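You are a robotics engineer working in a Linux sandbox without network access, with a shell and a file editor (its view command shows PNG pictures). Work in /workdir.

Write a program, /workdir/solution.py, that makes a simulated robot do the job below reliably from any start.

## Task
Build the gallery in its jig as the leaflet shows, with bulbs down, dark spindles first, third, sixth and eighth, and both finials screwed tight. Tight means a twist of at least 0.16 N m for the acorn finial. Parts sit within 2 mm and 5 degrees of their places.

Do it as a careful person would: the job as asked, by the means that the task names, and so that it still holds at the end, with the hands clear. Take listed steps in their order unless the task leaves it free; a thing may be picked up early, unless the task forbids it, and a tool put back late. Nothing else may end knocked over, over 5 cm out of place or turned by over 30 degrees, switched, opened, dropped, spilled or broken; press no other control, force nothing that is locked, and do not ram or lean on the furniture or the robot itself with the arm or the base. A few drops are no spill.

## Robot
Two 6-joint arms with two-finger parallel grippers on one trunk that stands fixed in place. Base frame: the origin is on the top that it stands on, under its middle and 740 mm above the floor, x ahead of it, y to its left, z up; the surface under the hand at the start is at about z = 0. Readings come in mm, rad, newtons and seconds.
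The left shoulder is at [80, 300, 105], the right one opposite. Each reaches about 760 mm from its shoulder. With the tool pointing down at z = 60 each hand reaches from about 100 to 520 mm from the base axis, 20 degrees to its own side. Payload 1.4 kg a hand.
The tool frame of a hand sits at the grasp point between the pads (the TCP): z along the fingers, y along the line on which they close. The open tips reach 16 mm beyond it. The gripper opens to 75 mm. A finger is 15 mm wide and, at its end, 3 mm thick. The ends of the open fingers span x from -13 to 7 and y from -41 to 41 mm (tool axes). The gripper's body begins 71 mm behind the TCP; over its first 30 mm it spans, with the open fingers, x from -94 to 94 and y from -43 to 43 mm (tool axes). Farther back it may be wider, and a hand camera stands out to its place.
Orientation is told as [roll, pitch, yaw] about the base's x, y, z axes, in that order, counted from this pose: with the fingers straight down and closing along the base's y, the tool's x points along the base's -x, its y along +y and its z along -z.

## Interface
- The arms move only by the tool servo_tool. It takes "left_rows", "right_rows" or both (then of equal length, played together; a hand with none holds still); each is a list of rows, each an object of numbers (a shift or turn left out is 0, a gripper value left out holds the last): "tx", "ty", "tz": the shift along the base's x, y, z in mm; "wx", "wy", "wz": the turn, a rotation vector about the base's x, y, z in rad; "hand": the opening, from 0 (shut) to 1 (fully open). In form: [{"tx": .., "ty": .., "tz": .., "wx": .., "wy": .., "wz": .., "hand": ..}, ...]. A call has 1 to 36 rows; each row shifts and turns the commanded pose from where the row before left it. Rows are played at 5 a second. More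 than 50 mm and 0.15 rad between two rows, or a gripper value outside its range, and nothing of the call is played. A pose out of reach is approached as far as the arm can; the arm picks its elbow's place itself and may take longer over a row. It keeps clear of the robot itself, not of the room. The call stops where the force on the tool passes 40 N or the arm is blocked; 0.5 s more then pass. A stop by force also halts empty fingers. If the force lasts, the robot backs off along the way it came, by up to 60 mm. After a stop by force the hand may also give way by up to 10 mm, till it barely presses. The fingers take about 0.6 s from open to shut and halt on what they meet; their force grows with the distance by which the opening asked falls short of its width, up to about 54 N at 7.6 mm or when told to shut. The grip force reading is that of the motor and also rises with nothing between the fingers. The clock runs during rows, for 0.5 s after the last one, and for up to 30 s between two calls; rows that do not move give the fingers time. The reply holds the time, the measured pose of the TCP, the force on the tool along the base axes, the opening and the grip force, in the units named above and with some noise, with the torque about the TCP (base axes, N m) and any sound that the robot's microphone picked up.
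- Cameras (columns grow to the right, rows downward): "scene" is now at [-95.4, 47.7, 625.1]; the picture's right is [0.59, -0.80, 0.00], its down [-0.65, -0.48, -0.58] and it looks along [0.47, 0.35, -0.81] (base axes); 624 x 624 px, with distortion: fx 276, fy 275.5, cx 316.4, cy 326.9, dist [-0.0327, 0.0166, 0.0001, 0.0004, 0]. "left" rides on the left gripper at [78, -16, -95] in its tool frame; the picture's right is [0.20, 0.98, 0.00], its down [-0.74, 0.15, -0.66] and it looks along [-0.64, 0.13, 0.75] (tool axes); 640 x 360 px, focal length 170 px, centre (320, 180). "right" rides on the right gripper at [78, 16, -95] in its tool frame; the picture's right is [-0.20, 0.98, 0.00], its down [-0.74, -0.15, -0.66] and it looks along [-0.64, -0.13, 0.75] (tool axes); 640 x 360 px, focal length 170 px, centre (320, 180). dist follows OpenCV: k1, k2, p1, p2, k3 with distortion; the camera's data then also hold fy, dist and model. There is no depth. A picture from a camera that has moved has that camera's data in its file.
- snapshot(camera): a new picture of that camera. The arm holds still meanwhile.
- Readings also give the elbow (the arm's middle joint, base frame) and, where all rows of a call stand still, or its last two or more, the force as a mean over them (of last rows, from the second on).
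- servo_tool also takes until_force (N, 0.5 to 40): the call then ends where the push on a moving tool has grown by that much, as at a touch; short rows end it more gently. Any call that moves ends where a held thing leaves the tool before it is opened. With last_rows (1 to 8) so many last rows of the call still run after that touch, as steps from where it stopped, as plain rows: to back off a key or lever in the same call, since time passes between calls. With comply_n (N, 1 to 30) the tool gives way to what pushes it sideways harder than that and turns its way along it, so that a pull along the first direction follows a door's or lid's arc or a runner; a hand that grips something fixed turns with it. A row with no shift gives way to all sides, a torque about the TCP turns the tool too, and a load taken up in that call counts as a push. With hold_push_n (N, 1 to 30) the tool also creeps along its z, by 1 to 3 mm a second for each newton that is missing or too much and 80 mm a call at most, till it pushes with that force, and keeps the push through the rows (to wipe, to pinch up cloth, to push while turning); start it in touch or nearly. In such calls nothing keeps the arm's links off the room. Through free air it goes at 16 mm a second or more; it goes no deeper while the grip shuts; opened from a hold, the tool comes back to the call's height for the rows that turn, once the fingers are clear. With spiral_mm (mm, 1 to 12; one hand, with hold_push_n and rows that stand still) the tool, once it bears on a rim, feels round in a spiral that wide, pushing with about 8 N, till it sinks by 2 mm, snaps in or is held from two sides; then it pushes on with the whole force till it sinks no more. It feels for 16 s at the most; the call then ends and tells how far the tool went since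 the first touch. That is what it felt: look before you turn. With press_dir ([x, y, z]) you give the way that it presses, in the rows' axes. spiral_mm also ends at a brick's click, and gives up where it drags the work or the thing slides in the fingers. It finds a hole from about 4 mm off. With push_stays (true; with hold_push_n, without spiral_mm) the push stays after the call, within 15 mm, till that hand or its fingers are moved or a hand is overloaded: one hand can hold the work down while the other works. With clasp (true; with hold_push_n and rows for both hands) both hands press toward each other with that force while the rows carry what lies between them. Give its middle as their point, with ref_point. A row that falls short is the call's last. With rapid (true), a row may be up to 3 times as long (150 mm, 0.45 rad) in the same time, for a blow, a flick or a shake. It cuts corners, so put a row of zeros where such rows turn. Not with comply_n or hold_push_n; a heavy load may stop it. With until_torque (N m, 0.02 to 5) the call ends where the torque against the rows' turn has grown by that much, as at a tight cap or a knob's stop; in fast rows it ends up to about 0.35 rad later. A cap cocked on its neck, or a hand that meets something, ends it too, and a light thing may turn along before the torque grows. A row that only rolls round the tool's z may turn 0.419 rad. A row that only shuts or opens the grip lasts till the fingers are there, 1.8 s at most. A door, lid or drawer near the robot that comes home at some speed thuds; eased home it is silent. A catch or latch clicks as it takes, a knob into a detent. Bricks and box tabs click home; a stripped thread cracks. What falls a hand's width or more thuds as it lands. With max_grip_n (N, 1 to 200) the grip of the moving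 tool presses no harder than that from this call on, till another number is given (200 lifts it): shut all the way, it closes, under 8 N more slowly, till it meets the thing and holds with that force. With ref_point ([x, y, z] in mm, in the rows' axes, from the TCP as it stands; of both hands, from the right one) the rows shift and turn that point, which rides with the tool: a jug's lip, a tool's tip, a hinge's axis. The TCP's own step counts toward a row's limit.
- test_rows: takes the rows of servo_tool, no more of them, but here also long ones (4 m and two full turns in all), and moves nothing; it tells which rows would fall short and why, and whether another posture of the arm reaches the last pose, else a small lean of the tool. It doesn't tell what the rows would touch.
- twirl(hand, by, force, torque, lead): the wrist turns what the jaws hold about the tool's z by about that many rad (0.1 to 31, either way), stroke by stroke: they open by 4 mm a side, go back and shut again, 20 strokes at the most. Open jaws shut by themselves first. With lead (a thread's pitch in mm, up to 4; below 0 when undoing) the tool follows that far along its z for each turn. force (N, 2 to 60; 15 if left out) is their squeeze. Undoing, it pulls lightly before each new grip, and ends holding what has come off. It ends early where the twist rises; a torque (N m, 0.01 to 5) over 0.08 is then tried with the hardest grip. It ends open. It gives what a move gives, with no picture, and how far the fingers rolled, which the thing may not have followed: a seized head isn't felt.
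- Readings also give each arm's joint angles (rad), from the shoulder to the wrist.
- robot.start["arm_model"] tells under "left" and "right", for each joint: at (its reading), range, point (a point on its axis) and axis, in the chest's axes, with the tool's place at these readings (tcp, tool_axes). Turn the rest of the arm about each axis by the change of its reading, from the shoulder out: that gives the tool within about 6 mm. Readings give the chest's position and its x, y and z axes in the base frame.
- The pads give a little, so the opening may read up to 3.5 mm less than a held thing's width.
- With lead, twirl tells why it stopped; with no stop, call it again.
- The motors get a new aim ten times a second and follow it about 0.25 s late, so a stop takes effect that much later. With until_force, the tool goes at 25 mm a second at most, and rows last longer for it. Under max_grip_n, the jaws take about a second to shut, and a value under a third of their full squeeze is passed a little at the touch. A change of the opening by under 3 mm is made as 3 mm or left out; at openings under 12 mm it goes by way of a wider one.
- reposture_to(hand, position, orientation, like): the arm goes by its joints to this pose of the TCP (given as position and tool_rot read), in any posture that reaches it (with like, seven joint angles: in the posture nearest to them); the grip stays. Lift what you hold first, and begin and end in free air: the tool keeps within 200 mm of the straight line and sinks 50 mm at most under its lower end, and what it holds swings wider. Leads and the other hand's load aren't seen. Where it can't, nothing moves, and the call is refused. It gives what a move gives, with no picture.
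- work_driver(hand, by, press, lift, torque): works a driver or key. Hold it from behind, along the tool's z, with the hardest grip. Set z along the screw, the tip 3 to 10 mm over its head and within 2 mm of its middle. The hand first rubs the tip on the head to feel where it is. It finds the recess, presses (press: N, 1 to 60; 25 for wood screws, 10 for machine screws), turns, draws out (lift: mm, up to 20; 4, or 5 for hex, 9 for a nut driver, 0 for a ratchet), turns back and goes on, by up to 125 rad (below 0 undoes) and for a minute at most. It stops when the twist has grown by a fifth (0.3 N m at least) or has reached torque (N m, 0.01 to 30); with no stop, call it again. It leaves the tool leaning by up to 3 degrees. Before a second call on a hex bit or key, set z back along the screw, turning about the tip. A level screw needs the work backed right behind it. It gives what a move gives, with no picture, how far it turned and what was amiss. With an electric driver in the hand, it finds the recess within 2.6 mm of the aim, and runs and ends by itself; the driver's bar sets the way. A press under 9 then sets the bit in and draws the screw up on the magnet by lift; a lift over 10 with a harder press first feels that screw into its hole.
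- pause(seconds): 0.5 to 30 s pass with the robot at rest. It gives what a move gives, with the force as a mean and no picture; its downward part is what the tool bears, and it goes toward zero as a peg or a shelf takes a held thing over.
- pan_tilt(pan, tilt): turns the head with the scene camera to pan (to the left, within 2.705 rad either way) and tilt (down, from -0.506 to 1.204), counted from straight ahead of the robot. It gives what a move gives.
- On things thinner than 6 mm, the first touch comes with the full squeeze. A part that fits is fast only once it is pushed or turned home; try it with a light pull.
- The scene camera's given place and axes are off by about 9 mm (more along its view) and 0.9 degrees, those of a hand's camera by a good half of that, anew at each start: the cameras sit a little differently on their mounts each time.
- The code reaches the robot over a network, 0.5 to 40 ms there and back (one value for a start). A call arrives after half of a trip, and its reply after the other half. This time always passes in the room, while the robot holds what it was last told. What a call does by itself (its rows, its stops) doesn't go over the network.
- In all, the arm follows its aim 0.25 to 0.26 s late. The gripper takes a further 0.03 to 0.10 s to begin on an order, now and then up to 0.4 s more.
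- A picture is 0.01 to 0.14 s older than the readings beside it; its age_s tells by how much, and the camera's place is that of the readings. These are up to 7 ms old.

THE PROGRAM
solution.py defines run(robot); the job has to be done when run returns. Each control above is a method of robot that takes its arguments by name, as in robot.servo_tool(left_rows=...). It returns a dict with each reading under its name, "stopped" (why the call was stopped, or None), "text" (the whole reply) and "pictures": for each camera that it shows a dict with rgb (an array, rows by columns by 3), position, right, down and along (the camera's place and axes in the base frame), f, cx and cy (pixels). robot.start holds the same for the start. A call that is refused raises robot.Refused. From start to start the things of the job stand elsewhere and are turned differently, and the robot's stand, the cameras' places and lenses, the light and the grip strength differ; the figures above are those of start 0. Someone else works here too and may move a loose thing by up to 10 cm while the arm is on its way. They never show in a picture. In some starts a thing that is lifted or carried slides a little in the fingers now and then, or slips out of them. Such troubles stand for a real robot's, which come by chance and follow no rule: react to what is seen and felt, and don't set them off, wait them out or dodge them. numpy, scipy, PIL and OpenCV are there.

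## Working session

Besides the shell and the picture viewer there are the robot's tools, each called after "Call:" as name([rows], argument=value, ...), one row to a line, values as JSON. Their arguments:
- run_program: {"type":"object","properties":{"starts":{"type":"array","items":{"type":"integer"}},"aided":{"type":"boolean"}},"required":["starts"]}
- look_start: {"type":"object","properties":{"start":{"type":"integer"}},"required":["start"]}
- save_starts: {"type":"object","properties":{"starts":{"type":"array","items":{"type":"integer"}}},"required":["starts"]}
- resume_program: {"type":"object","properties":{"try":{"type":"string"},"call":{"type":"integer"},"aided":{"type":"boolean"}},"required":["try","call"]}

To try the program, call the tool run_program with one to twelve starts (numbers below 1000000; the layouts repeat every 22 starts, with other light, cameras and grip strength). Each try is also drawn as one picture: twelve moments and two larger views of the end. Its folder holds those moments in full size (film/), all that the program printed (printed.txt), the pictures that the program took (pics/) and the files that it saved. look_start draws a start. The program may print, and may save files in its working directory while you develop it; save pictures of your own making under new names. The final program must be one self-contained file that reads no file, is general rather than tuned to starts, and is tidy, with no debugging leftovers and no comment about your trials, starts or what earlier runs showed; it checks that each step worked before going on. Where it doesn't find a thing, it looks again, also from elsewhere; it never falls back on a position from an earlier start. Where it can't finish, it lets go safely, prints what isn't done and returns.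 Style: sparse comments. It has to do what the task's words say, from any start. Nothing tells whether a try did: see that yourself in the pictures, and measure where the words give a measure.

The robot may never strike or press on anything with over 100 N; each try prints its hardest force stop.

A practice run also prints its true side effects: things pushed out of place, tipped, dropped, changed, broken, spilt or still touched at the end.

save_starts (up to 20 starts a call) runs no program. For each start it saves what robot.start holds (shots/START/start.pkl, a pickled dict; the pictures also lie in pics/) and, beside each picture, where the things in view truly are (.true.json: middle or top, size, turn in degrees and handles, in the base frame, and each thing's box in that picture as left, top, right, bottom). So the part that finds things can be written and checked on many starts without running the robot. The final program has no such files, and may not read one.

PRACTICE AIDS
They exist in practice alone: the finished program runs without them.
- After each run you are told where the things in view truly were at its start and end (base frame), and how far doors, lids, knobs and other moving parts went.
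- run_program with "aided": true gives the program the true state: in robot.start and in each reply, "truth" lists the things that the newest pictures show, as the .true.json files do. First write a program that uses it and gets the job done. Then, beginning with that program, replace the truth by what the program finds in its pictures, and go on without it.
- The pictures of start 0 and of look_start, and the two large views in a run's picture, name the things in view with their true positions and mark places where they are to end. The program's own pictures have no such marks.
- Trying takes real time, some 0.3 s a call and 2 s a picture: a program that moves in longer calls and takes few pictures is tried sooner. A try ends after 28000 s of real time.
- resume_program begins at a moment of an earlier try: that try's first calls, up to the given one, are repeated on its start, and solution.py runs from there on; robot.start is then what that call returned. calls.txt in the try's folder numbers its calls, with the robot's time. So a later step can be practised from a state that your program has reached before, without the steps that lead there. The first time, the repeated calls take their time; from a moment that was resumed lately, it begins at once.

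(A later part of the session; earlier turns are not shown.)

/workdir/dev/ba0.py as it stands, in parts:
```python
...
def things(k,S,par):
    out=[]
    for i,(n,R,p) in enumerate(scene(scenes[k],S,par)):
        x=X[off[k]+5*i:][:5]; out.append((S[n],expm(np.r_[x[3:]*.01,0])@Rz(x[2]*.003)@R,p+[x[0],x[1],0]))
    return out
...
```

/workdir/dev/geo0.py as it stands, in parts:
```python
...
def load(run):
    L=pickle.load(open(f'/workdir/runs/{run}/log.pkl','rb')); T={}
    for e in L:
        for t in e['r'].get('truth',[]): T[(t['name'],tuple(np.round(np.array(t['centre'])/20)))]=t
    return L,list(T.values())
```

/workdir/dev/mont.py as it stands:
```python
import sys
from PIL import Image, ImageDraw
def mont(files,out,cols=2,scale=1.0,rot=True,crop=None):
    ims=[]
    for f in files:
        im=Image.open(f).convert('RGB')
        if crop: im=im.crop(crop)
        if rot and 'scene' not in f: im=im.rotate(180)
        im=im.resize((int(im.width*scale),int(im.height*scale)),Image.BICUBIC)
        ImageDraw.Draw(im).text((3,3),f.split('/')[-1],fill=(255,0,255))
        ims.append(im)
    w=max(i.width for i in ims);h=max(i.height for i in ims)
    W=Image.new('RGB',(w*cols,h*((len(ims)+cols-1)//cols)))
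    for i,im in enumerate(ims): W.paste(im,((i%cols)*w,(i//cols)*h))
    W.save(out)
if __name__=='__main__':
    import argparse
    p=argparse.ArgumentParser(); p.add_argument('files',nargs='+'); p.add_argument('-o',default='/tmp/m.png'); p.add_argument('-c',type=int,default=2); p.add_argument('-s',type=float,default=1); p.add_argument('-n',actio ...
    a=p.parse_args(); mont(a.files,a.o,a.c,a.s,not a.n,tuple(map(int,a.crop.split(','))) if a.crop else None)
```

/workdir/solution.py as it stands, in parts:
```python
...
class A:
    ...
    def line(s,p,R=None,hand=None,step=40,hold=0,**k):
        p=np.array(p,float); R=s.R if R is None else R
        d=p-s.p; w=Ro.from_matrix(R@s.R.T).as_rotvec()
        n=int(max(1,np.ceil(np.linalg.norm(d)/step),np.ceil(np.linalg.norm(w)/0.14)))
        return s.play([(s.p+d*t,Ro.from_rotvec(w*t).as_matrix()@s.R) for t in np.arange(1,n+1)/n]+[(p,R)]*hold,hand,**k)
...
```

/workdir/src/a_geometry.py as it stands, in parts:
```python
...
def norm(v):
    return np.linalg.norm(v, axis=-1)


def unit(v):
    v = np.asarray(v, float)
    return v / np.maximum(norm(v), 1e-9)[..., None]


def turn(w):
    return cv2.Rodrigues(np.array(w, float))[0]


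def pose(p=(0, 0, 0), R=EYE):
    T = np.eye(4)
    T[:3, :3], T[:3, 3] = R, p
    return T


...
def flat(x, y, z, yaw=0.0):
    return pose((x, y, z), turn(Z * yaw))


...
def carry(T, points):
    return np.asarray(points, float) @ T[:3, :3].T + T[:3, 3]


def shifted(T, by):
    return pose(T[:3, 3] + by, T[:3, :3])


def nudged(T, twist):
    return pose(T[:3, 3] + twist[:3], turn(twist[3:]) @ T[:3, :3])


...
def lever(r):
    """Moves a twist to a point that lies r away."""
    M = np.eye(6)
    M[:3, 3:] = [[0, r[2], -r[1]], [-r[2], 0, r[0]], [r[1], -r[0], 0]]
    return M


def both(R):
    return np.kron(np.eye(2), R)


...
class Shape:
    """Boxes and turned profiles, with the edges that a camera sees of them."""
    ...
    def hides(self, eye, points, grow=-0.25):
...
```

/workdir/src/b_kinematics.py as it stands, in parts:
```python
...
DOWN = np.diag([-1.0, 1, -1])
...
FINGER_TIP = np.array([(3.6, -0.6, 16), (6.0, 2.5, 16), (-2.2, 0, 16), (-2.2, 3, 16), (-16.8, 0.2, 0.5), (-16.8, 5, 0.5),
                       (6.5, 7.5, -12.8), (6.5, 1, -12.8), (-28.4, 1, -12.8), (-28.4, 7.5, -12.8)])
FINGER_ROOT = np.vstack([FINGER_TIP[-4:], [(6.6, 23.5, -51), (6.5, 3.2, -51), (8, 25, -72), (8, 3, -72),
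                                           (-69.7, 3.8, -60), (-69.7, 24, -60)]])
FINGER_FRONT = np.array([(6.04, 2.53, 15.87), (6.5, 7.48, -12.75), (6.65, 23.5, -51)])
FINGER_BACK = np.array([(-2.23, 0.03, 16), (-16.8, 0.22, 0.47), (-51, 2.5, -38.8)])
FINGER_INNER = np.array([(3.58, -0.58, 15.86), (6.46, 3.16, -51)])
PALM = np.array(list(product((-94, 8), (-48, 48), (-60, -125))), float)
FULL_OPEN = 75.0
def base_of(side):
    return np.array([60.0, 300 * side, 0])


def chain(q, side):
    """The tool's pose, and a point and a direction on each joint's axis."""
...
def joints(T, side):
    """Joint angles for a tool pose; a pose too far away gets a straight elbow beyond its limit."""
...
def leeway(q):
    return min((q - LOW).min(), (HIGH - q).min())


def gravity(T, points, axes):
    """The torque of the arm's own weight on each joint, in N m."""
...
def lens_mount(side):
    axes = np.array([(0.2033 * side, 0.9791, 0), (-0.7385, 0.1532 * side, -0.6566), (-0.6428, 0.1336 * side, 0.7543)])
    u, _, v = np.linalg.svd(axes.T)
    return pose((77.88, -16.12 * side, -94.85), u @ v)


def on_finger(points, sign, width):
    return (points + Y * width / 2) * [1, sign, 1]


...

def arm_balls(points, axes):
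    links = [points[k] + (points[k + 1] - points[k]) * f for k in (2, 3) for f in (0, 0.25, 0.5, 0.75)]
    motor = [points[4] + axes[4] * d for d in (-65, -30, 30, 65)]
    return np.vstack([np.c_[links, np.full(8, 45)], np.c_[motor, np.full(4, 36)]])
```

```bash
cd /workdir; python - <<'EOF'
import pickle
L=pickle.load(open('/workdir/runs/006_start6/log.pkl','rb'))
e=[x for x in L if x.get('snap')=='left'][10]
print({k:v for k,v in e['r']['pictures']['left'].items() if k!='rgb'})
print(e['last']['text']); print({k:v for k,v in e['last'].items() if k not in('text','truth')})
EOF
cat runs/006_start6/printed.txt | tail -20
```

```text
{'position': array([236.4, 283.7, 251.4]), 'right': array([-0.1829,  0.9791, -0.0891]), 'down': array([0.3815, 0.1543, 0.9114]), 'along': array([ 0.9061,  0.1327, -0.4016]), 'f': 170.2, 'cx': 320.0, 'cy': 180.0, 'age_s': 0.119}
time: 36.8
left_position: [347.9, 299.4, 199.8]
left_tool_rot: [-0.002, -0.449, 0.0]
left_ft_force: [0.2, -0.5, -1.1]
left_mean force: [0.85, -0.2, -0.27]
left_wrist_torque: [0.01, -0.02, 0.02]
left_grip_width: 34.0
left_grasp_force: 0.1
left_joint angles: [0.002, -0.148, 0.0, 1.682, 1.161, 1.569, 0.0]
left_elbow: [40.8, 300.1, 365.8]
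right_position: [347.1, -300.6, 249.6]
right_tool_rot: [0.0, -0.597, 0.003]
right_ft_force: [0.8, -0.3, 0.6]
right_mean force: [1.62, -0.11, 1.41]
right_wrist_torque: [0.03, 0.02, 0.04]
right_grip_width: 75.0
right_grasp_force: 0.1
right_joint angles: [-0.003, -0.223, 0.0, 1.581, 1.187, 1.567, -0.005]
right_elbow: [22.0, -300.1, 363.1]
left joints allow a turn about the tool's z of: [2.094, -2.094]
chest position: [-0.1, 0.2, 105.0]
chest axes: [[1.0, 0.0, 0.0], [0.0, 1.0, 0.0], [0.0, 0.0, 1.0]]
head pan, tilt: [0.536, 0.801]
{'stopped': None, 'time': 36.8, 'left_position': [347.9, 299.4, 199.8], 'left_tool_rot': [-0.002, -0.449, 0.0], 'left_ft_force': [0.2, -0.5, -1.1], 'left_mean force': [0.85, -0.2, -0.27], 'left_wrist_torque': [0.01, -0.02, 0.02], 'left_grip_width': 34.0, 'left_grasp_force': 0.1, 'left_joint angles': [0.002, -0.148, 0.0, 1.682, 1.161, 1.569, 0.0], 'left_elbow': [40.8, 300.1, 365.8], 'right_position': [347.1, -300.6, 249.6], 'right_tool_rot': [0.0, -0.597, 0.003], 'right_ft_force': [0.8, -0.3, 0.6], 'right_mean force': [1.62, -0.11, 1.41], 'right_wrist_torque': [0.03, 0.02, 0.04], 'right_grip_width': 75.0, 'right_grasp_force': 0.1, 'right_joint angles': [-0.003, -0.223, 0.0, 1.581, 1.187, 1.567, -0.005], 'right_elbow': [22.0, -300.1, 363.1], "left joints allow a turn about the tool's z of": [2.094, -2.094], 'chest position': [-0.1, 0.2, 105.0], 'chest axes': [[1.0, 0.0, 0.0], [0.0, 1.0, 0.0], [0.0, 0.0, 1.0]], 'head pan, tilt': [0.536, 0.801]}
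```

```bash
cd /workdir/src
python - <<'EOF'
s=open('b_kinematics.py').read()
s=s.replace("def arm_balls(points, axes):","def arm_balls(points, axes, side):").replace("motor = [points[4] + axes[4] * d for d in (-65, -30, 30, 65)]","motor = [points[4] + side * axes[4] * d for d in (35, 65)]").replace("np.full(4, 36)","np.full(2, 36)")
open('b_kinematics.py','w').write(s)
EOF
cat > c_vision.py <<'EOF'
# ---------------------------------------------------------------- pictures

class View:
    """A picture with the pose of its camera."""

    def __init__(self, picture):
        self.rgb, self.f = picture['rgb'], picture['f']
        self.centre = np.array([picture['cx'], picture['cy']]) - 0.35
        if 'dist' in picture:
            ideal = np.array([[self.f, 0, picture['cx']], [0, self.f, picture['cy']], [0, 0, 1]])
            real = ideal.copy()
            real[1, 1] = picture['fy']
            self.rgb = cv2.undistort(self.rgb, real, np.array(picture['dist']), None, ideal)
        u, _, v = np.linalg.svd(np.array([picture['right'], picture['down'], picture['along']]).T)
        self.T = pose(picture['position'], u @ v)
        soft = cv2.GaussianBlur(self.rgb.astype(np.float32), (0, 0), 0.6) + 40
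        self.tones = cv2.transform(soft, np.array([[0.33, 0.33, 0.33], [1.2, -1.2, 0], [0.45, 0.45, -0.9]], np.float32))
        self.mask = np.zeros(self.rgb.shape[:2], np.uint8)
        self.maps = {}

    @property
    def eye(self):
        return self.T[:3, 3]

    def project(self, points):
        v = (points - self.eye) @ self.T[:3, :3]
        return self.centre + self.f * v[..., :2] / np.maximum(v[..., 2:], 1), v[..., 2]

    def onto(self, pixels, z):
        """Where the sight lines of these pixels meet the level z."""
        rays = np.c_[(pixels - self.centre) / self.f, np.ones(len(pixels))] @ self.T[:3, :3].T
        return self.eye + rays * ((z - self.eye[2]) / np.minimum(rays[:, 2], -1e-6))[:, None]

    def shows(self, pixels, depth):
        high, wide = self.mask.shape
        x, y = pixels[..., 0], pixels[..., 1]
        ok = (depth > 20) & (x > 3) & (x < wide - 4) & (y > 3) & (y < high - 4)
        i = np.where(ok[..., None], pixels + 0.5, 0).astype(int)
        return ok & (self.mask[i[..., 1], i[..., 0]] == 0)

    def cover(self, hulls, margin):
        self.mask[:] = 0
        for hull in hulls:
            cv2.fillConvexPoly(self.mask, cv2.convexHull(self.project(hull)[0].round().astype(np.int32)), 1)
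        self.mask = cv2.dilate(self.mask, np.ones((2 * margin + 1,) * 2, np.uint8))

    def sample(self, image, pixels):
        pixels = pixels.astype(np.float32)
        return cv2.remap(image, pixels[..., 0], pixels[..., 1], cv2.INTER_LINEAR, borderMode=cv2.BORDER_REPLICATE)

    def flow(self, points, about):
        """How the points move in the picture under a twist about a point."""
        R = self.T[:3, :3]
        v = (points - self.eye) @ R
        J = self.f * (R.T[:2] - (v[:, :2] / v[:, 2:])[..., None] * R.T[2]) / v[:, 2, None, None]
        return np.concatenate([J, np.cross((points - about)[:, None], J)], 2)

    def seek(self, edges, reach):
        """How far along its normal each edge truly lies, and how strong it is there."""
        count = int(reach.max() * 2) + 4
        k, normal = np.arange(-count, count + 1) * 0.5, edges.normal[:, None]
        across = edges.pixels[:, None] + k[:, None] * normal
        profile = sum(self.sample(self.tones, across + a * normal[..., ::-1] * [1, -1]) for a in (-0.8, 0, 0.8)) / 3
        slope, k = profile[:, 2:] - profile[:, :-2], k[2:-2]
        e = norm(slope) / profile[..., 0].mean(1)[:, None]
        e[(edges.kind[:, None] == Shape.HOLE) & (slope[..., 0] < 0)] = 0
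        before, at, after, reach = e[:, :-2], e[:, 1:-1], e[:, 2:], reach[:, None]
        peak = (at >= before) & (at > after) & (np.abs(k) <= reach + 0.25)
        merit = peak * at / (at + 0.1) * np.exp(-0.5 * (k / reach) ** 2)
        i = np.arange(len(e)), merit.argmax(1)
        offset = k[i[1]] + 0.25 * (before[i] - after[i]) / np.minimum(before[i] - 2 * at[i] + after[i], -1e-6)
        return np.where(peak[i], offset, 9), at[i] * peak[i]

    def edge_map(self, blur):
        """Blurred edge strength, for eight directions."""
        if blur not in self.maps:
            gx, gy = (cv2.Sobel(self.tones, cv2.CV_32F, i, 1 - i, scale=0.125) for i in (1, 0))
            xx, xy, yy = (gx * gx).sum(2), (gx * gy).sum(2), (gy * gy).sum(2)
            total = xx + yy + 1e-9
            strength = np.sqrt(total) / self.tones[..., 0]
            strength = strength / (strength + 0.08) * (self.mask == 0)
            layers = []
            for a in np.arange(8) * np.pi / 8:
                share = (float(np.cos(a)) ** 2 * xx + float(np.sin(2 * a)) * xy + float(np.sin(a)) ** 2 * yy) / total
                layers.append(cv2.GaussianBlur(strength * np.square(np.square(share)), (0, 0), blur))
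            self.maps[blur] = np.clip(np.array(layers) * (255 * blur ** 0.7), 0, 255).astype(np.uint8)
        return self.maps[blur]

    def support(self, pixels, normal, blur):
        high, wide = self.mask.shape
        way = np.round(np.arctan2(normal[..., 1], normal[..., 0]) / np.pi * 8).astype(int) % 8
        x, y = np.clip(pixels[..., 0] + 0.5, 0, wide - 1), np.clip(pixels[..., 1] + 0.5, 0, high - 1)
        return self.edge_map(blur)[way, y.astype(int), x.astype(int)] / 255

    def hunt(self, edges, flow, cov, rng):
        """Random search, coarse to fine, for the twist that lays the edges on the picture."""
        root = np.linalg.cholesky(cov + 1e-12 * np.eye(6))
        i = rng.permutation(len(flow))[:300]
        flow = flow[i] @ root
        spread = np.sqrt((flow ** 2).sum((1, 2)).mean())
        tries = rng.normal(size=(3000, 6))
        for k, blur in enumerate([b for b in (5, 3) if b < spread * 0.7] + [2, 2, 1, 1, 1]):
            pixels = edges.pixels[i] + (tries @ flow.reshape(-1, 6).T).reshape(len(tries), -1, 2)
            merit = self.support(pixels, edges.normal[i], blur).mean(1) - 0.002 * (tries ** 2).sum(1)
            best = tries[np.argsort(-merit)[:30]]
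            tries = np.vstack([best, np.repeat(best, 25, 0) + rng.normal(size=(750, 6)) * 0.3 * 0.65 ** k])
        return root @ best[0]


class Edges:
    """Edge points as a view shows them, without those that something hides."""

    def __init__(self, view, points, normal, kind, ok):
        self.points, self.kind = points[ok], kind[ok]
        self.pixels = view.project(self.points)[0]
        self.normal = unit((normal[ok] @ view.T[:3, :3])[:, :2])

    def __len__(self):
        return len(self.points)

    @classmethod
    def of(cls, view, shape, T, blockers):
        points, normal, kind = shape.edges(carry(inv(T), view.eye))
        points = carry(T, points)
        ok = view.shows(*view.project(points))
        rays = unit(points - view.eye)
        for other, place in [(shape, T), *blockers]:
            to = carry(place, other.middle) - view.eye
            i = np.nonzero(ok & (to @ to - (rays @ to) ** 2 < other.radius ** 2))[0]
            if len(i):
                back = inv(place)
                ok[i] = ~other.hides(carry(back, view.eye), carry(back, points[i]), -0.25 if place is T else 0.3)
        return cls(view, points, normal @ T[:3, :3].T, kind, ok)

    @classmethod
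    def of_fingers(cls, view, T, width):
        lines = []
        for sign in (-1, 1):
            inside = width / 2 - sign * carry(inv(T), view.eye)[1]
            for path, seen in ((FINGER_FRONT, True), (FINGER_BACK, inside > 5), (FINGER_INNER, inside < -3)):
                path = carry(T, on_finger(path, sign, width))
                lines += [(a + (b - a) * f, b - a) for a, b in zip(path, path[1:]) if seen for f in np.linspace(0.1, 0.9, 8)]
        points, tangent = np.array(lines).transpose(1, 0, 2)
        return cls(view, points, np.cross(tangent, points - view.eye), np.zeros(len(points)), np.ones(len(points), bool))


def evidence(edges, rows, offset, strength, miss, tolerance):
    """Information matrix and vector of a twist, less what a bias common to all edges could explain."""
    weight = (strength > 0.03) * strength / (strength + 0.1) / (1 + (miss / tolerance) ** 2) ** 2
    weight *= np.where(edges.kind == Shape.CREASE, 0.4, 1)
    weight /= 0.4 ** 2 * (1 + weight.sum() / 80)
    A = np.c_[rows, edges.normal, edges.kind == Shape.RIM, edges.kind == Shape.HOLE]
    H, g = A.T @ (weight[:, None] * A), A.T @ (weight * offset)
    bias = np.linalg.inv(H[6:, 6:] + np.diag(np.array([0.12, 0.12, 0.25, 0.3]) ** -2))
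    return H[:6, :6] - H[:6, 6:] @ bias @ H[6:, :6], g[:6] - H[:6, 6:] @ bias @ g[6:]


def agreement(edges, strength, miss):
    weight = np.where(edges.kind == Shape.CREASE, 0.3, 1)
    return weight @ ((strength > 0.03) & (np.abs(miss) < 0.9)) / weight.sum()


EOF
cat > d_world.py <<'EOF'
# ---------------------------------------------------------------- what is known of arms and things

def spread(mm, rad):
    return np.diag(np.r_[np.ones(3) * mm, np.ones(3) * rad] ** 2)


class Thing:
    """A part. T is its pose in the base frame, or in the tool frame of the arm that holds it."""

    def __init__(self, kind, T):
        self.kind, self.shape, self.T = kind, SHAPES[kind], T
        self.arm, self.index, self.match, self.built = None, None, None, False

    def correct(self, d):
        self.T = nudged(self.T, d)

    @property
    def place(self):
        return self.T if self.arm is None else self.arm.tool @ self.T


class Body:
    """How an arm truly stands for its readings: base, zeros, sag, play, slack and camera mount."""
    BASE, ZERO, SAG, PLAY, SLACK, MOUNT = (slice(k, k + 6) for k in range(0, 36, 6))
    SLACK_SIZE = 0.002

    def __init__(self, side):
        self.side, self.mount, self.q, self.sense = side, lens_mount(side), np.zeros(6), np.zeros(6)
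        self.index, self.errors = None, np.zeros(36)
        self.errors[self.SAG] = [0, 0.0007, 0.0014, 0.003, 0.015, 0.01]

    def prior(self):
        free = float(self.side < 0)
        return np.diag(np.r_[8 * free + 0.01, 8 * free + 0.01, 4, 0.012, 0.02, 1e-5, 0.03 * free + 1e-5, [0.025] * 5,
                             1e-5, 0.0005, 0.0008, 0.003, 0.012, 0.015, 0.002, [0.0007] * 5, [self.SLACK_SIZE] * 6,
                             3.5, 3.5, 3.5, 0.007, 0.007, 0.007] ** 2)

    def correct(self, d):
        self.errors += d

    def true(self, q):
        """The tool's true pose at these readings, and its twist by the errors."""
        e, origin = self.errors, base_of(self.side)
        load = gravity(*chain(q, self.side))
        T, points, axes = chain(q + e[self.ZERO] + e[self.SAG] * load + e[self.PLAY] * self.sense + e[self.SLACK], self.side)
        J = np.vstack([np.cross(axes, T[:3, 3] - points).T, axes.T])
        T = nudged(pose(origin), e[self.BASE]) @ shifted(T, -origin)
        return T, np.hstack([lever(T[:3, 3] - origin), J, J * load, J * self.sense, J, np.zeros((6, 6))])

    @property
    def tool(self):
        return self.true(self.q)[0]

    def camera(self):
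        T, J = self.true(self.q)
        C = T @ nudged(self.mount, self.errors[self.MOUNT])
        J = lever(C[:3, 3] - T[:3, 3]) @ J
        J[:, self.MOUNT] = both(T[:3, :3])
        return C, J

    def aim(self, T):
        """The readings at which the tool truly stands at T."""
        asked = T
        for _ in range(3):
            q = joints(asked, self.side)
            if leeway(q) < -0.3:
                break
            asked = nudged(asked, gap(self.true(q)[0], T))
        return joints(asked, self.side)


class World:
    """A Kalman filter over the arms' errors and the things' poses, fed with the edges in the hands' pictures."""

    def __init__(self):
        self.cov, self.owners, self.things = np.zeros((0, 0)), [], []
        self.rng = np.random.default_rng(0)

    def enlist(self, owner, cov):
        n = len(self.cov)
        owner.index = slice(n, n + len(cov))
        self.cov = np.pad(self.cov, (0, len(cov)))
        self.cov[owner.index, owner.index] = cov
        self.owners.append(owner)

    def add(self, kind, T, cov):
        thing = Thing(kind, T)
        self.enlist(thing, cov)
        self.things.append(thing)
        return thing

    def put(self, thing, T, cov, arm=None, on=None):
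        """Gives a thing a new pose, uncertain by cov and by as much as the thing that it sits on."""
        thing.T, thing.arm, i = T, arm, thing.index
        J = np.zeros((6, len(self.cov)))
        if on is not None:
            J[:, on.index] = lever(T[:3, 3] - on.T[:3, 3])
        rows = J @ self.cov
        self.cov[i], self.cov[:, i] = rows, rows.T
        self.cov[i, i] = rows @ J.T + cov
        if thing not in self.things:
            self.things.append(thing)

    def loosen(self, thing, cov):
        self.cov[thing.index, thing.index] += cov

    def fade(self, arm, keep):
        """An arm's slack is drawn anew as it moves."""
        i = arm.index.start + np.arange(36)[Body.SLACK]
        arm.errors[Body.SLACK] *= keep
        self.cov[i] *= keep
        self.cov[:, i] *= keep
        self.cov[i, i] += (1 - keep ** 2) * Body.SLACK_SIZE ** 2

    def correct(self, d):
        for owner in self.owners:
            owner.correct(d[owner.index])

    def sighting(self, view, arm, thing):
        """A thing's edges (for None the fingers'), their flow, and its twist before the camera by the errors."""
        view.T, by_camera = arm.camera()
        tool, by_tool = arm.true(arm.q)
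        J = np.zeros((6, len(self.cov)))
        if thing is None:
            T, edges = tool, Edges.of_fingers(view, tool, arm.width)
            J[:, arm.index] = by_tool
        else:
            T = thing.place
            edges = Edges.of(view, thing.shape, T, [(t.shape, t.place) for t in self.things if t is not thing])
            J[:, thing.index] = np.eye(6) if thing.arm is None else both(tool[:3, :3])
            if thing.arm is not None:
                J[:, arm.index] = lever(T[:3, 3] - tool[:3, 3]) @ by_tool
        J[:, arm.index] -= lever(T[:3, 3] - view.eye) @ by_camera
        return edges, view.flow(edges.points, T[:3, 3]), J

    def solve(self, cov, facts, done):
        """The correction still due after the one done, and the new covariance."""
        info = sum(J.T @ H @ J for J, H, g in facts)
        cov = np.linalg.solve(np.eye(len(cov)) + cov @ info, cov)
        cov = (cov + cov.T) / 2
        return cov @ (sum(J.T @ g for J, H, g in facts) + info @ done) - done, cov

    def polish(self, view, arm, targets, cov, done, reaches):
        """Iterated update from the nearest edges. Returns the correction, the covariance and each target's match."""
        after, matches = cov, {}
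        for most in reaches:
            seen = []
            for target in targets:
                edges, flow, J = self.sighting(view, arm, target)
                if len(edges) >= 10:
                    rows = (edges.normal[..., None] * flow).sum(1)
                    reach = np.clip(1.3 + 2 * np.sqrt(((rows @ (J @ after @ J.T)) * rows).sum(1)), 1.5, most)
                    seen.append((target, edges, J, rows, *view.seek(edges, reach), reach))
            if not seen:
                break
            step = np.zeros(len(cov))
            for k in range(4):
                facts = [(J, *evidence(edges, rows, offset, strength, offset - rows @ (J @ step), reach * (0.5 + 0.5 ** k)))
                         for _, edges, J, rows, offset, strength, reach in seen]
                step, after = self.solve(cov, facts, done)
            self.correct(step)
            done = done + step
            matches = {target: agreement(edges, strength, offset - rows @ (J @ step))
                       for target, edges, J, rows, offset, strength, _ in seen}
        return done, after, matches

    def absorb(self, view, arm, fingers=False):
        """Takes in a picture. Each thing's match tells how well it was seen, or is None."""
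        doubt = np.sqrt(np.diag(self.cov)[arm.index][Body.MOUNT][:3].max())
        view.T = arm.camera()[0]
        view.cover([carry(arm.tool, hull) for hull in arm.hulls()], 2 + int(doubt * 1.5))
        targets = [t for t in self.things if t.arm in (None, arm)] + [None] * fingers
        sizes = {t: len(self.sighting(view, arm, t)[0]) for t in targets}
        targets = sorted((t for t in targets if sizes[t] >= 10), key=lambda t: (t is not None, -sizes[t]))
        done, cov, matches = np.zeros(len(self.cov)), self.cov, {}
        for target in targets:
            edges, flow, J = self.sighting(view, arm, target)
            if len(edges) < 10:
                continue
            C, start = J @ cov @ J.T, np.zeros(len(cov))
            if ((flow @ C) * flow).sum((1, 2)).mean() > 1.5 ** 2:
                start = cov @ J.T @ np.linalg.solve(C + 1e-12 * np.eye(6), view.hunt(edges, flow, C, self.rng))
                self.correct(start)
            step, after, match = self.polish(view, arm, [target], cov, start, (3, 2))
            matches[target] = match.get(target, 0)
            if matches[target] > 0.45:
                done, cov = done + step, after
            else:
                self.correct(-step)
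        good = [t for t in matches if matches[t] > 0.45]
        done, self.cov, final = self.polish(view, arm, good, self.cov, done, (1.6, 1.6))
        matches.update(final)
        view.T = arm.camera()[0]
        for thing in self.things:
            thing.match = matches.get(thing)
        return matches


EOF
cat > e_arm.py <<'EOF'
# ---------------------------------------------------------------- moving an arm

class Trouble(Exception):
    """A step did not work."""


class Arm(Body):
    """One arm. Poses given to it are true ones; it sends the readings that lead there."""

    def __init__(self, robot, world, name):
        super().__init__(1 if name == 'left' else -1)
        self.robot, self.world, self.name, self.held = robot, world, name, None
        world.enlist(self, self.prior())
        self.read(robot.start)
        self.sent, self.opening = self.reading, self.width

    def read(self, reply):
        roll, pitch, yaw = reply[self.name + '_tool_rot']
        self.reading = pose(reply[self.name + '_position'], turn(Z * yaw) @ turn(Y * pitch) @ turn(X * roll) @ DOWN)
        self.q, self.width = joints(self.reading, self.side), reply[self.name + '_grip_width']
        self.force = np.array(reply.get(self.name + '_mean force', reply[self.name + '_ft_force']))
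        self.torque, self.reply = np.array(reply[self.name + '_wrist_torque']), reply

    def hulls(self):
        return [on_finger(part, sign, self.width) for part in (FINGER_TIP, FINGER_ROOT) for sign in (-1, 1)] + [PALM]

    def play(self, poses, width=None, **options):
        """Plays poses of the readings' frame as rows. Returns whether all of them were played."""
        for first in range(0, len(poses), 36):
            rows, moved, q = [], 0.0, joints(self.sent, self.side)
            for T in poses[first:first + 36]:
                rows.append(dict(zip(('tx', 'ty', 'tz', 'wx', 'wy', 'wz'), gap(self.sent, T).tolist())))
                if width is not None:
                    self.opening = min(width, FULL_OPEN)
                    rows[-1]['hand'] = float(self.opening / FULL_OPEN)
                step = joints(T, self.side) - q
                self.sense = np.clip(self.sense + step / 0.004, -1, 1)
                self.sent, q, moved = T, q + step, moved + np.abs(step).max()
            reply = self.robot.servo_tool(**{self.name + '_rows': rows}, **options)
            self.read(reply)
            self.world.fade(self, 0.99 * np.exp(-moved / 0.5))
            if reply['stopped'] or 'out of reach' in reply['text']:
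                self.sent = self.reading
                return False
        return True

    def glide(self, goal, step):
        """Poses on the straight way from the last one sent to goal."""
        twist = gap(self.sent, goal)
        count = int(max(norm(twist[:3]) / step, norm(twist[3:]) / min(0.14, step / 150))) + 1
        return [nudged(self.sent, twist * (k + 1) / count) for k in range(count)]

    def go(self, T, step=30, rest=1, **options):
        poses = self.glide(chain(self.aim(T), self.side)[0], step)
        return self.play(poses + poses[-1:] * rest, **options)

    def nudge(self, twist, step=10, rest=1, **options):
        poses = self.glide(nudged(self.sent, np.r_[twist, np.zeros(6 - len(twist))]), step)
        return self.play(poses + poses[-1:] * rest, **options)

    def follow(self, route, pace=1.0, **options):
        """Moves evenly in the joints through the postures of a route."""
        poses, q = [], joints(self.sent, self.side)
        for goal in route:
            probe = [chain(q + (goal - q) * f, self.side)[0] for f in np.linspace(0, 1, 13)]
            steps = np.array([gap(a, b) for a, b in zip(probe, probe[1:])])
            count = int(12 * max(norm(steps[:, :3]).max() / 45, norm(steps[:, 3:]).max() / 0.14) / pace) + 1
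            poses += [chain(q + (goal - q) * (k + 1) / count, self.side)[0] for k in range(count)]
            q = goal
        return self.play(poses + poses[-1:] * 2, **options)

    def settle(self, T, point=(0, 0, 0), within=0.4, tries=4):
        """Steers until the readings put a point of the tool where it is at T. Returns what is left."""
        for attempt in range(tries + 1):
            now = self.tool
            twist, miss = gap(now, T), carry(T, point) - carry(now, point)
            if attempt == tries or (norm(miss) < within and norm(twist[3:]) < within * 0.03):
                return norm(miss)
            self.nudge(twist)

    def grip(self, width, force=200):
        self.play([self.sent] * (3 if width else 7), width, max_grip_n=force)

    def look(self, fingers=False):
        view = View(self.robot.snapshot(camera=self.name)['pictures'][self.name])
        self.q = joints(view.T @ inv(self.mount), self.side)
        self.world.absorb(view, self, fingers)
        return view


EOF
cat > /workdir/dev/build.py <<'EOF'
import sys,glob,os
def source(extra=()):
    return ''.join(open(f).read() for f in sorted(glob.glob('/workdir/src/[a-y]_*.py'))+list(extra))
if __name__=='__main__':
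    open('/workdir/solution.py','w').write(source(['/workdir/dev/'+f for f in sys.argv[1:]]).rstrip()+'\n')
EOF
cat > /workdir/dev/devlib.py <<'EOF'
import pickle,time,os,copy
np.set_printoptions(precision=2,suppress=True,linewidth=200)
def overlay(view,world,k=2,box=None,things=None):
    im=view.rgb.copy(); im[view.mask>0]=(im[view.mask>0]*.6).astype(np.uint8)+np.uint8([0,0,40]); im=cv2.resize(im,None,fx=k,fy=k,interpolation=cv2.INTER_CUBIC)
    for t in things or world.things:
        e=Edges.of(view,t.shape,t.place,[(o.shape,o.place) for o in world.things if o is not t])
        col=(0,255,255) if (t.match or 0)>.45 else (255,0,255)
        for a,b in zip(e.pixels,e.normal):
            d=b[::-1]*[1,-1]*.6*k; c=(a+.5)*k-.5
            cv2.line(im,tuple(np.round((c-d)*16).astype(int)),tuple(np.round((c+d)*16).astype(int)),col,1,cv2.LINE_AA,4)
    if box: im=im[box[1]*k:box[3]*k,box[0]*k:box[2]*k]
    return im[::-1,::-1].copy()
def from_truth(truth):
    out=[]
    for t in truth:
        if 'yaw' not in t: continue
        n=t['name']; x,y,z=t['centre']; yaw=np.radians(t['yaw']); lo=t['foot_top_z'][0]
        if t['tilt']>3: continue
        if n=='gallery jig': out.append(('jig',flat(x,y,0,yaw),n))
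        elif 'board' in n: out.append(('stand' if 'right' in n else 'board',flat(x,y,0,yaw+np.pi/2),n))
        else:
            for k in ('foot rail','top rail','spindle','post','finial'):
                if k in n: out.append((k,flat(x,y,lo,yaw),n))
    return out
def resting(xy,yaw=0.05,tilt=0.002,z=0.2): return np.diag(np.array([xy,xy,z,tilt,tilt,yaw])**2)
EOF
cat > /workdir/dev/off1.py <<'EOF'
import sys; sys.path.insert(0,'/workdir/dev')
import build; exec(build.source(['/workdir/dev/devlib.py']))
run=sys.argv[1]
L=pickle.load(open(f'/workdir/runs/{run}/log.pkl','rb')); T={}
for e in L:
    for t in e['r'].get('truth',[]): T[(t['name'],tuple(np.round(np.array(t['centre'])/20)))]=t
class Rb: start=L[0]['r']
w=World(); a=Arm(Rb,w,'left'); rng=np.random.default_rng(0)
tr=from_truth(T.values())
for k,Tt,n in tr:
    big=k in('jig','board','stand','foot rail','top rail')
    w.add(k,nudged(Tt,np.r_[rng.normal(size=2)*2,0,0,0,rng.normal()*.01]),resting(6 if k=='jig' else 4,.03 if big else 1e-4,.001 if big else .01))
n=0; qp=a.q
for e in L:
    if e.get('snap')!='left': continue
    a.read(e['last']); v=View(e['r']['pictures']['left']); a.q=joints(v.T@inv(a.mount),1)
    st=a.q-qp; qp=a.q; a.sense=np.clip(a.sense+st/.004,-1,1); w.fade(a,.99*np.exp(-abs(st).max()/.5))
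    C0=a.camera()[0]; t0=time.time(); m=w.absorb(v,a,fingers=n<14 and a.width>12)
    print(n,'%.2fs'%(time.time()-t0),gap(C0,v.T)*[1,1,1,1e3,1e3,1e3],' '.join('%s%.0f'%(t.kind[:2] if t else 'FING',s*100) for t,s in m.items()))
    cv2.imwrite(f'/tmp/ov{n}.png',overlay(v,w)[...,::-1]); n+=1
print((a.errors*np.r_[[1]*3,[1e3]*27,[1]*3,[1e3]*3]).reshape(6,6)); print((np.sqrt(np.diag(w.cov)[:36])*np.r_[[1]*3,[1e3]*27,[1]*3,[1e3]*3]).reshape(6,6))
j=[i for i,x in enumerate(tr) if x[0]=='jig'][0]; A=tr[j][1]@inv(w.things[j].T)
for t,(k,Tt,nm) in zip(w.things,tr): print(nm,gap(Tt,A@t.T)*[1,1,1,1e3,1e3,1e3])
EOF
cd /workdir; python dev/off1.py 006_start6
```

```text
0 0.36s [ -1.36  -0.47   3.65  25.97  -6.95 -22.86] FING36 ji94 fo76 st94 sp87 sp88 sp81 sp96 sp88 sp96 to53 bo100
1 0.23s [ 0.43  0.05 -0.06  0.29  0.    1.8 ] FING19 ji93 fo84 st97 sp81 sp91 sp88 sp92 sp81 sp87 to51 bo92
2 0.31s [ 1.23 -2.56  0.71 -2.33  0.44 -2.97] FING27 ji91 fo93 st86 po82 sp86 sp91 sp95 sp89 sp85 sp83 sp87 to26 bo23
3 0.25s [ 0.54  0.35 -0.63  1.45 -0.3   3.79] FING98 st84 sp89 sp92 sp91 sp84 sp87 sp83 sp80 sp67 ji92
4 0.16s [-0.09  0.04  0.12 -0.12  0.04  0.12] FING95 st85 ji91 sp92 sp86 sp80 sp85 sp90 sp95 sp75 sp81
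5 0.20s [ 0.1  -0.39  0.1   1.8   2.6   0.49] FING88 st98 sp86 sp97 sp95 sp85 sp95 sp91 sp93 sp92
6 0.23s [-2.12 -0.25 -0.18 -9.27 -1.13 -7.98] fo95 ji99 po90 sp95 sp94 st98 sp93 to39 fi97 bo91
7 0.17s [-0.08 -0.03 -0.07  0.29 -0.18  0.19] fo93 ji99 po87 sp95 sp95 st97 sp92 to35 fi97 bo96 sp100
8 0.17s [ 0.08 -0.12 -0.01 -0.14  0.13 -0.3 ] FING100 fo93 ji99 po88 sp93 sp96 st95 sp94 to33 fi97 bo100 sp100
9 0.18s [-0.09  0.31  0.03 -1.92  0.35  1.79] FING100 fo92 ji98 po90 sp93 sp96 st97 sp93 to39 fi97 bo91 sp100
10 0.17s [-0.09 -0.01 -0.01 -0.08  0.19  0.44] FING100 fo91 ji99 po90 sp95 sp95 st96 sp94 to32 fi97 bo100 sp100
11 0.18s [-0.04 -0.08  0.02 -0.28 -0.3  -0.04] FING98 fo92 ji99 po89 sp95 sp93 st95 sp93 to34 fi97 bo100 sp100
12 0.17s [-0.02 -0.03  0.01 -0.12 -0.14  0.07] FING100 fo94 ji99 po89 sp98 sp92 st97 sp94 to30 fi97 bo100 sp100
13 0.17s [-0.01 -0.02  0.   -0.05  0.04  0.18] FING97 fo95 ji98 po89 sp97 sp92 st98 sp94 to31 fi97 bo100 sp100
14 0.26s [-0.87 -2.34 -2.84 -8.58 -4.22  2.8 ] fo90 ji82 st74 bo71 sp90 po93 po89 sp87 sp83 sp84 to44 sp85 sp90 sp95
15 0.20s [ 0.53 -0.39 -0.94 -3.9  -2.52 -0.2 ] fo93 ji76 to35 po86 po75 sp92 bo91 st95 fi93
16 0.18s [ 0.37  0.72 -0.46 -1.85 -1.71  0.19] fo93 ji77 po85 po94 bo91 to55 fi100
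17 0.21s [-0.21 -0.35 -0.38 -0.69  0.03  2.3 ] ji86 fo85 st76 sp91 po95 sp87 bo84 sp92 sp89 sp90 sp95 to63 sp97 sp100
18 0.16s [-0.5   0.07  0.13 -2.4  -0.86 -0.09] fo93 to42 ji92 po97 po93 bo100
19 0.11s [ 0.15 -0.38 -0.01 -1.1   0.26 -0.95] po88 po86 bo100 fi100
20 0.12s [-0.34 -0.3   0.08 -1.04  0.32 -1.22] fo90 ji92 to37 po86 po99 bo94 fi92 st94
21 0.16s [-0.13 -0.63 -0.32 -0.62 -0.78 -3.07] fo92 ji95 st95 to29 bo95 fi90 sp75
22 0.15s [-0.91 -0.18  0.46 -0.91  1.    1.53] fo94 to28 po90 po94 bo100 ji60
23 0.14s [-0.25  0.15 -0.01 -0.15  1.16 -0.38] fo96 po87 to35 bo91 fi100 ji100
24 0.11s [-0.19  0.25 -0.37 -0.43  1.32  1.69] fo97 po96 po90 to41 bo75 ji97 fi100
25 0.11s [ 0.71 -0.51 -0.01 -0.28 -2.2  -1.27] fo92 ji89 to38 po79 po100 bo86 fi100
26 0.08s [-0.19  0.07  0.    0.01  0.81  0.02] fo95 ji93 to34 po100 bo87
27 0.11s [-0.25  0.08 -0.24 -0.8   1.11 -0.18] fo99 po89 to41 po87 bo63 fi94 ji100
28 0.22s [ 0.77 -0.92 -0.45 -1.83 -0.12 -3.52] ji89 fo88 st96 sp87 po83 sp87 sp92 sp94 sp79 sp85 sp96 sp96 to25 bo96 fi100
29 0.08s [ 0.13  0.16  0.07 -0.22 -1.18  0.24] fo98 ji93 po95 to33 bo98
30 0.08s [ 0.3  -0.03 -0.11  0.65 -0.4  -1.06] po94 po93 to30 bo81 fi100
31 0.09s [ 0.04  0.13 -0.49  0.42  1.73 -0.59] fo96 to41 po90 ji94 bo60 fi100
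32 0.16s [-0.23  0.3   0.19 -0.04 -0.35 -0.33] fo98 ji89 po95 po88 to42 bo92 fi94
33 0.16s [-0.47  0.77  0.03  1.61  0.13  0.02] fo89 to34 po92 bo77 fi100 po100
34 0.17s [ 0.85 -0.3  -0.24 -0.15 -0.8  -2.44] ji89 fo90 st97 sp86 sp87 sp96 sp97 sp95 to26 bo82 fi100
35 0.09s [-0.    0.05 -0.23  1.23  1.37 -0.31] fo94 to41 ji80 po97 bo85 fi100
36 0.24s [ 0.28  0.01  0.02  0.1  -1.6  -0.75] fo92 ji96 st93 sp94 sp97 sp94 sp97 sp86 to33 sp98 bo96 fi100 po79
37 0.17s [-0.59  0.31  0.02  0.93  0.96  0.7 ] fo89 ji83 to39 po88 bo84 po97 fi100
38 0.15s [ 0.41  0.14  0.17  0.47 -2.29 -0.32] fo97 po88 to18 ji98 bo100 fi90 po81
39 0.21s [ 0.04 -0.28  0.36  0.1  -1.32 -1.02] ji93 st95 fo83 sp93 sp91 sp85 sp87 sp95 sp60 to11 bo91
40 0.14s [ 0.01 -0.34  0.35  0.26 -0.41 -0.06] st98 ji98 sp85 sp79 sp96 sp90 sp83 sp92
41 0.10s [-0.01  0.19 -0.01  0.33 -0.59 -0.72] fo93 ji90 po95 to52 bo94 st97
42 0.10s [ 0.15  0.53 -0.34  0.09  0.65  0.88] fo93 ji88 to53 po100 bo93 fi93
43 0.13s [-0.6  -1.05  0.34  0.85  0.09 -2.52] st90 ji84 sp85 sp87 sp82 sp93 sp77 sp86
44 0.09s [ 0.11  0.23  0.06  1.25 -0.99  0.4 ] fo97 ji95 to68 bo100 st73
45 0.13s [-0.09  0.13  0.07  0.47 -0.24 -0.13] st97 ji92 sp96 sp95 sp93 sp88 sp78 sp81 sp80
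46 0.21s [ 0.09 -0.27  0.22 -0.31 -1.89 -0.46] st91 ji96 sp97 sp84 sp95 sp91 sp97 sp88 sp58 fo87 sp96
47 0.14s [-0.1  -0.22  0.17 -0.3  -0.21 -1.3 ] st94 sp85 sp95 sp96 sp77 sp93 sp84 sp91 ji95 sp91
48 0.14s [-0.27  0.05  0.46  0.39 -0.66  1.32] st98 sp88 sp90 sp98 sp93 sp91 sp92 sp93 sp98
49 0.14s [-0.01 -0.2  -0.58  1.    1.71 -0.9 ] st97 sp90 sp95 sp96 sp84 sp88 sp94 sp87 ji100
50 0.09s [ 0.35  1.03  0.75  0.11 -2.08  2.55] fo90 ji94 po96 to46 bo75
51 0.15s [ 0.15  0.01 -0.24  1.01 -1.64 -2.37] fo96 ji99 po89 to40 po80 sp96 bo80 st99 fi88 sp94
52 0.12s [-0.75 -0.99  0.42 -0.84 -1.77 -2.5 ] st99 sp98 sp91 sp93
53 0.13s [ 0.13 -0.16  0.08  0.38 -0.63  0.07] st90 sp90 sp97 sp96 sp87 sp83 sp86 sp93 ji95
54 0.20s [ 0.25  0.18 -0.41  0.91 -0.66  1.16] ji86 st91 fo94 po98 sp87 sp89 sp89 sp78 sp97 sp84 sp87 sp92 bo71 to67
55 0.13s [-0.02 -0.06  0.05  0.17 -0.59  0.06] st94 ji98 sp95 sp94 sp88 sp98 sp96 sp80 sp62
56 0.18s [ 0.62  0.18 -0.26  0.16 -3.51 -0.76] ji89 fo92 st98 po80 sp95 sp93 to32 sp97 sp79 sp87 bo62 fi88 po100
57 0.19s [-0.06 -0.46 -0.02 -1.16  0.1  -1.75] st96 sp95 sp97 sp98 sp94 sp90 sp94 sp97 sp86
58 0.13s [ 0.04  0.3   0.22  0.58 -0.65  1.82] st92 ji100 sp97 sp98 sp92 sp94 sp95 sp83 sp90
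[[  0.    -0.    -0.43   0.39 -16.28  -0.  ]
 [  0.     9.56  -4.3   13.39   6.26 -34.  ]
 [  0.     0.82   1.24   3.2   19.57  14.15]
 [ -1.57  -0.53   0.12  -0.18  -0.32  -0.78]
 [ -0.36  -0.17  -0.69   0.27   0.4    0.4 ]
 [  1.88  -3.69  -3.94  -0.44   4.23  -4.23]]
[[ 0.01  0.01  0.66  0.64  0.72  0.01]
 [ 0.01  1.26  5.08  2.74  0.66  1.52]
 [ 0.01  0.17  0.73  1.57  3.28 14.61]
 [ 0.24  0.35  0.27  0.29  0.23  0.3 ]
 [ 0.88  1.19  1.23  1.11  1.    1.12]
 [ 0.07  0.17  0.14  0.38  0.39  1.47]]
gallery jig [-0.  0.  0.  0.  0.  0.]
gallery foot rail [-0.22  0.17 -0.08  1.49 -1.27 -1.55]
gallery top rail [  0.54  -9.66   0.26  -0.04  -2.12 -76.44]
end post [-0.    0.43  0.16  9.08 -1.86  0.  ]
end post [  0.37   0.35   0.06   5.03  -4.44 -12.85]
dark spindle [ 0.05 -0.59 -0.23 -0.83 -0.31 -3.57]
dark spindle [ 0.15 -0.51 -0.01 -2.19 -0.8  -1.71]
dark spindle [ 0.27 -0.41 -0.06 -0.18 -3.26  3.11]
dark spindle [ 0.31 -0.42  0.09 -1.01 -5.23 -7.85]
pale spindle [-0.   -0.42  0.   -2.07 -0.76  1.79]
pale spindle [ 0.01 -0.37  0.12 -0.82  0.07 -2.  ]
pale spindle [ 0.18 -0.64  0.26 -5.54 -2.28  3.17]
pale spindle [ 0.1  -0.45  0.29 -4.84 -3.31  7.43]
acorn finial [ 0.11 -0.16  0.15 -3.37 -3.3  14.74]
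right gallery parts board [-0.08 -0.35  0.19 -1.04 -1.67  0.31]
left gallery parts board [-0.12 -0.36  0.03  0.07 -1.63 -1.03]
```

```bash
cd /workdir; python dev/mont.py /tmp/ov0.png /tmp/ov24.png /tmp/ov31.png /tmp/ov3.png -n -s 0.75 -c 2; python - <<'EOF'
import pickle
L=pickle.load(open('/workdir/runs/006_start6/log.pkl','rb'))
s=set()
for e in L:
    for t in e['r'].get('truth',[]):
        if 'top rail' in t['name']: s.add((tuple(t['centre']),t['yaw']))
print(s)
EOF
```

```text
{((335.0, 625.0, 17.0), 0.0)}
```

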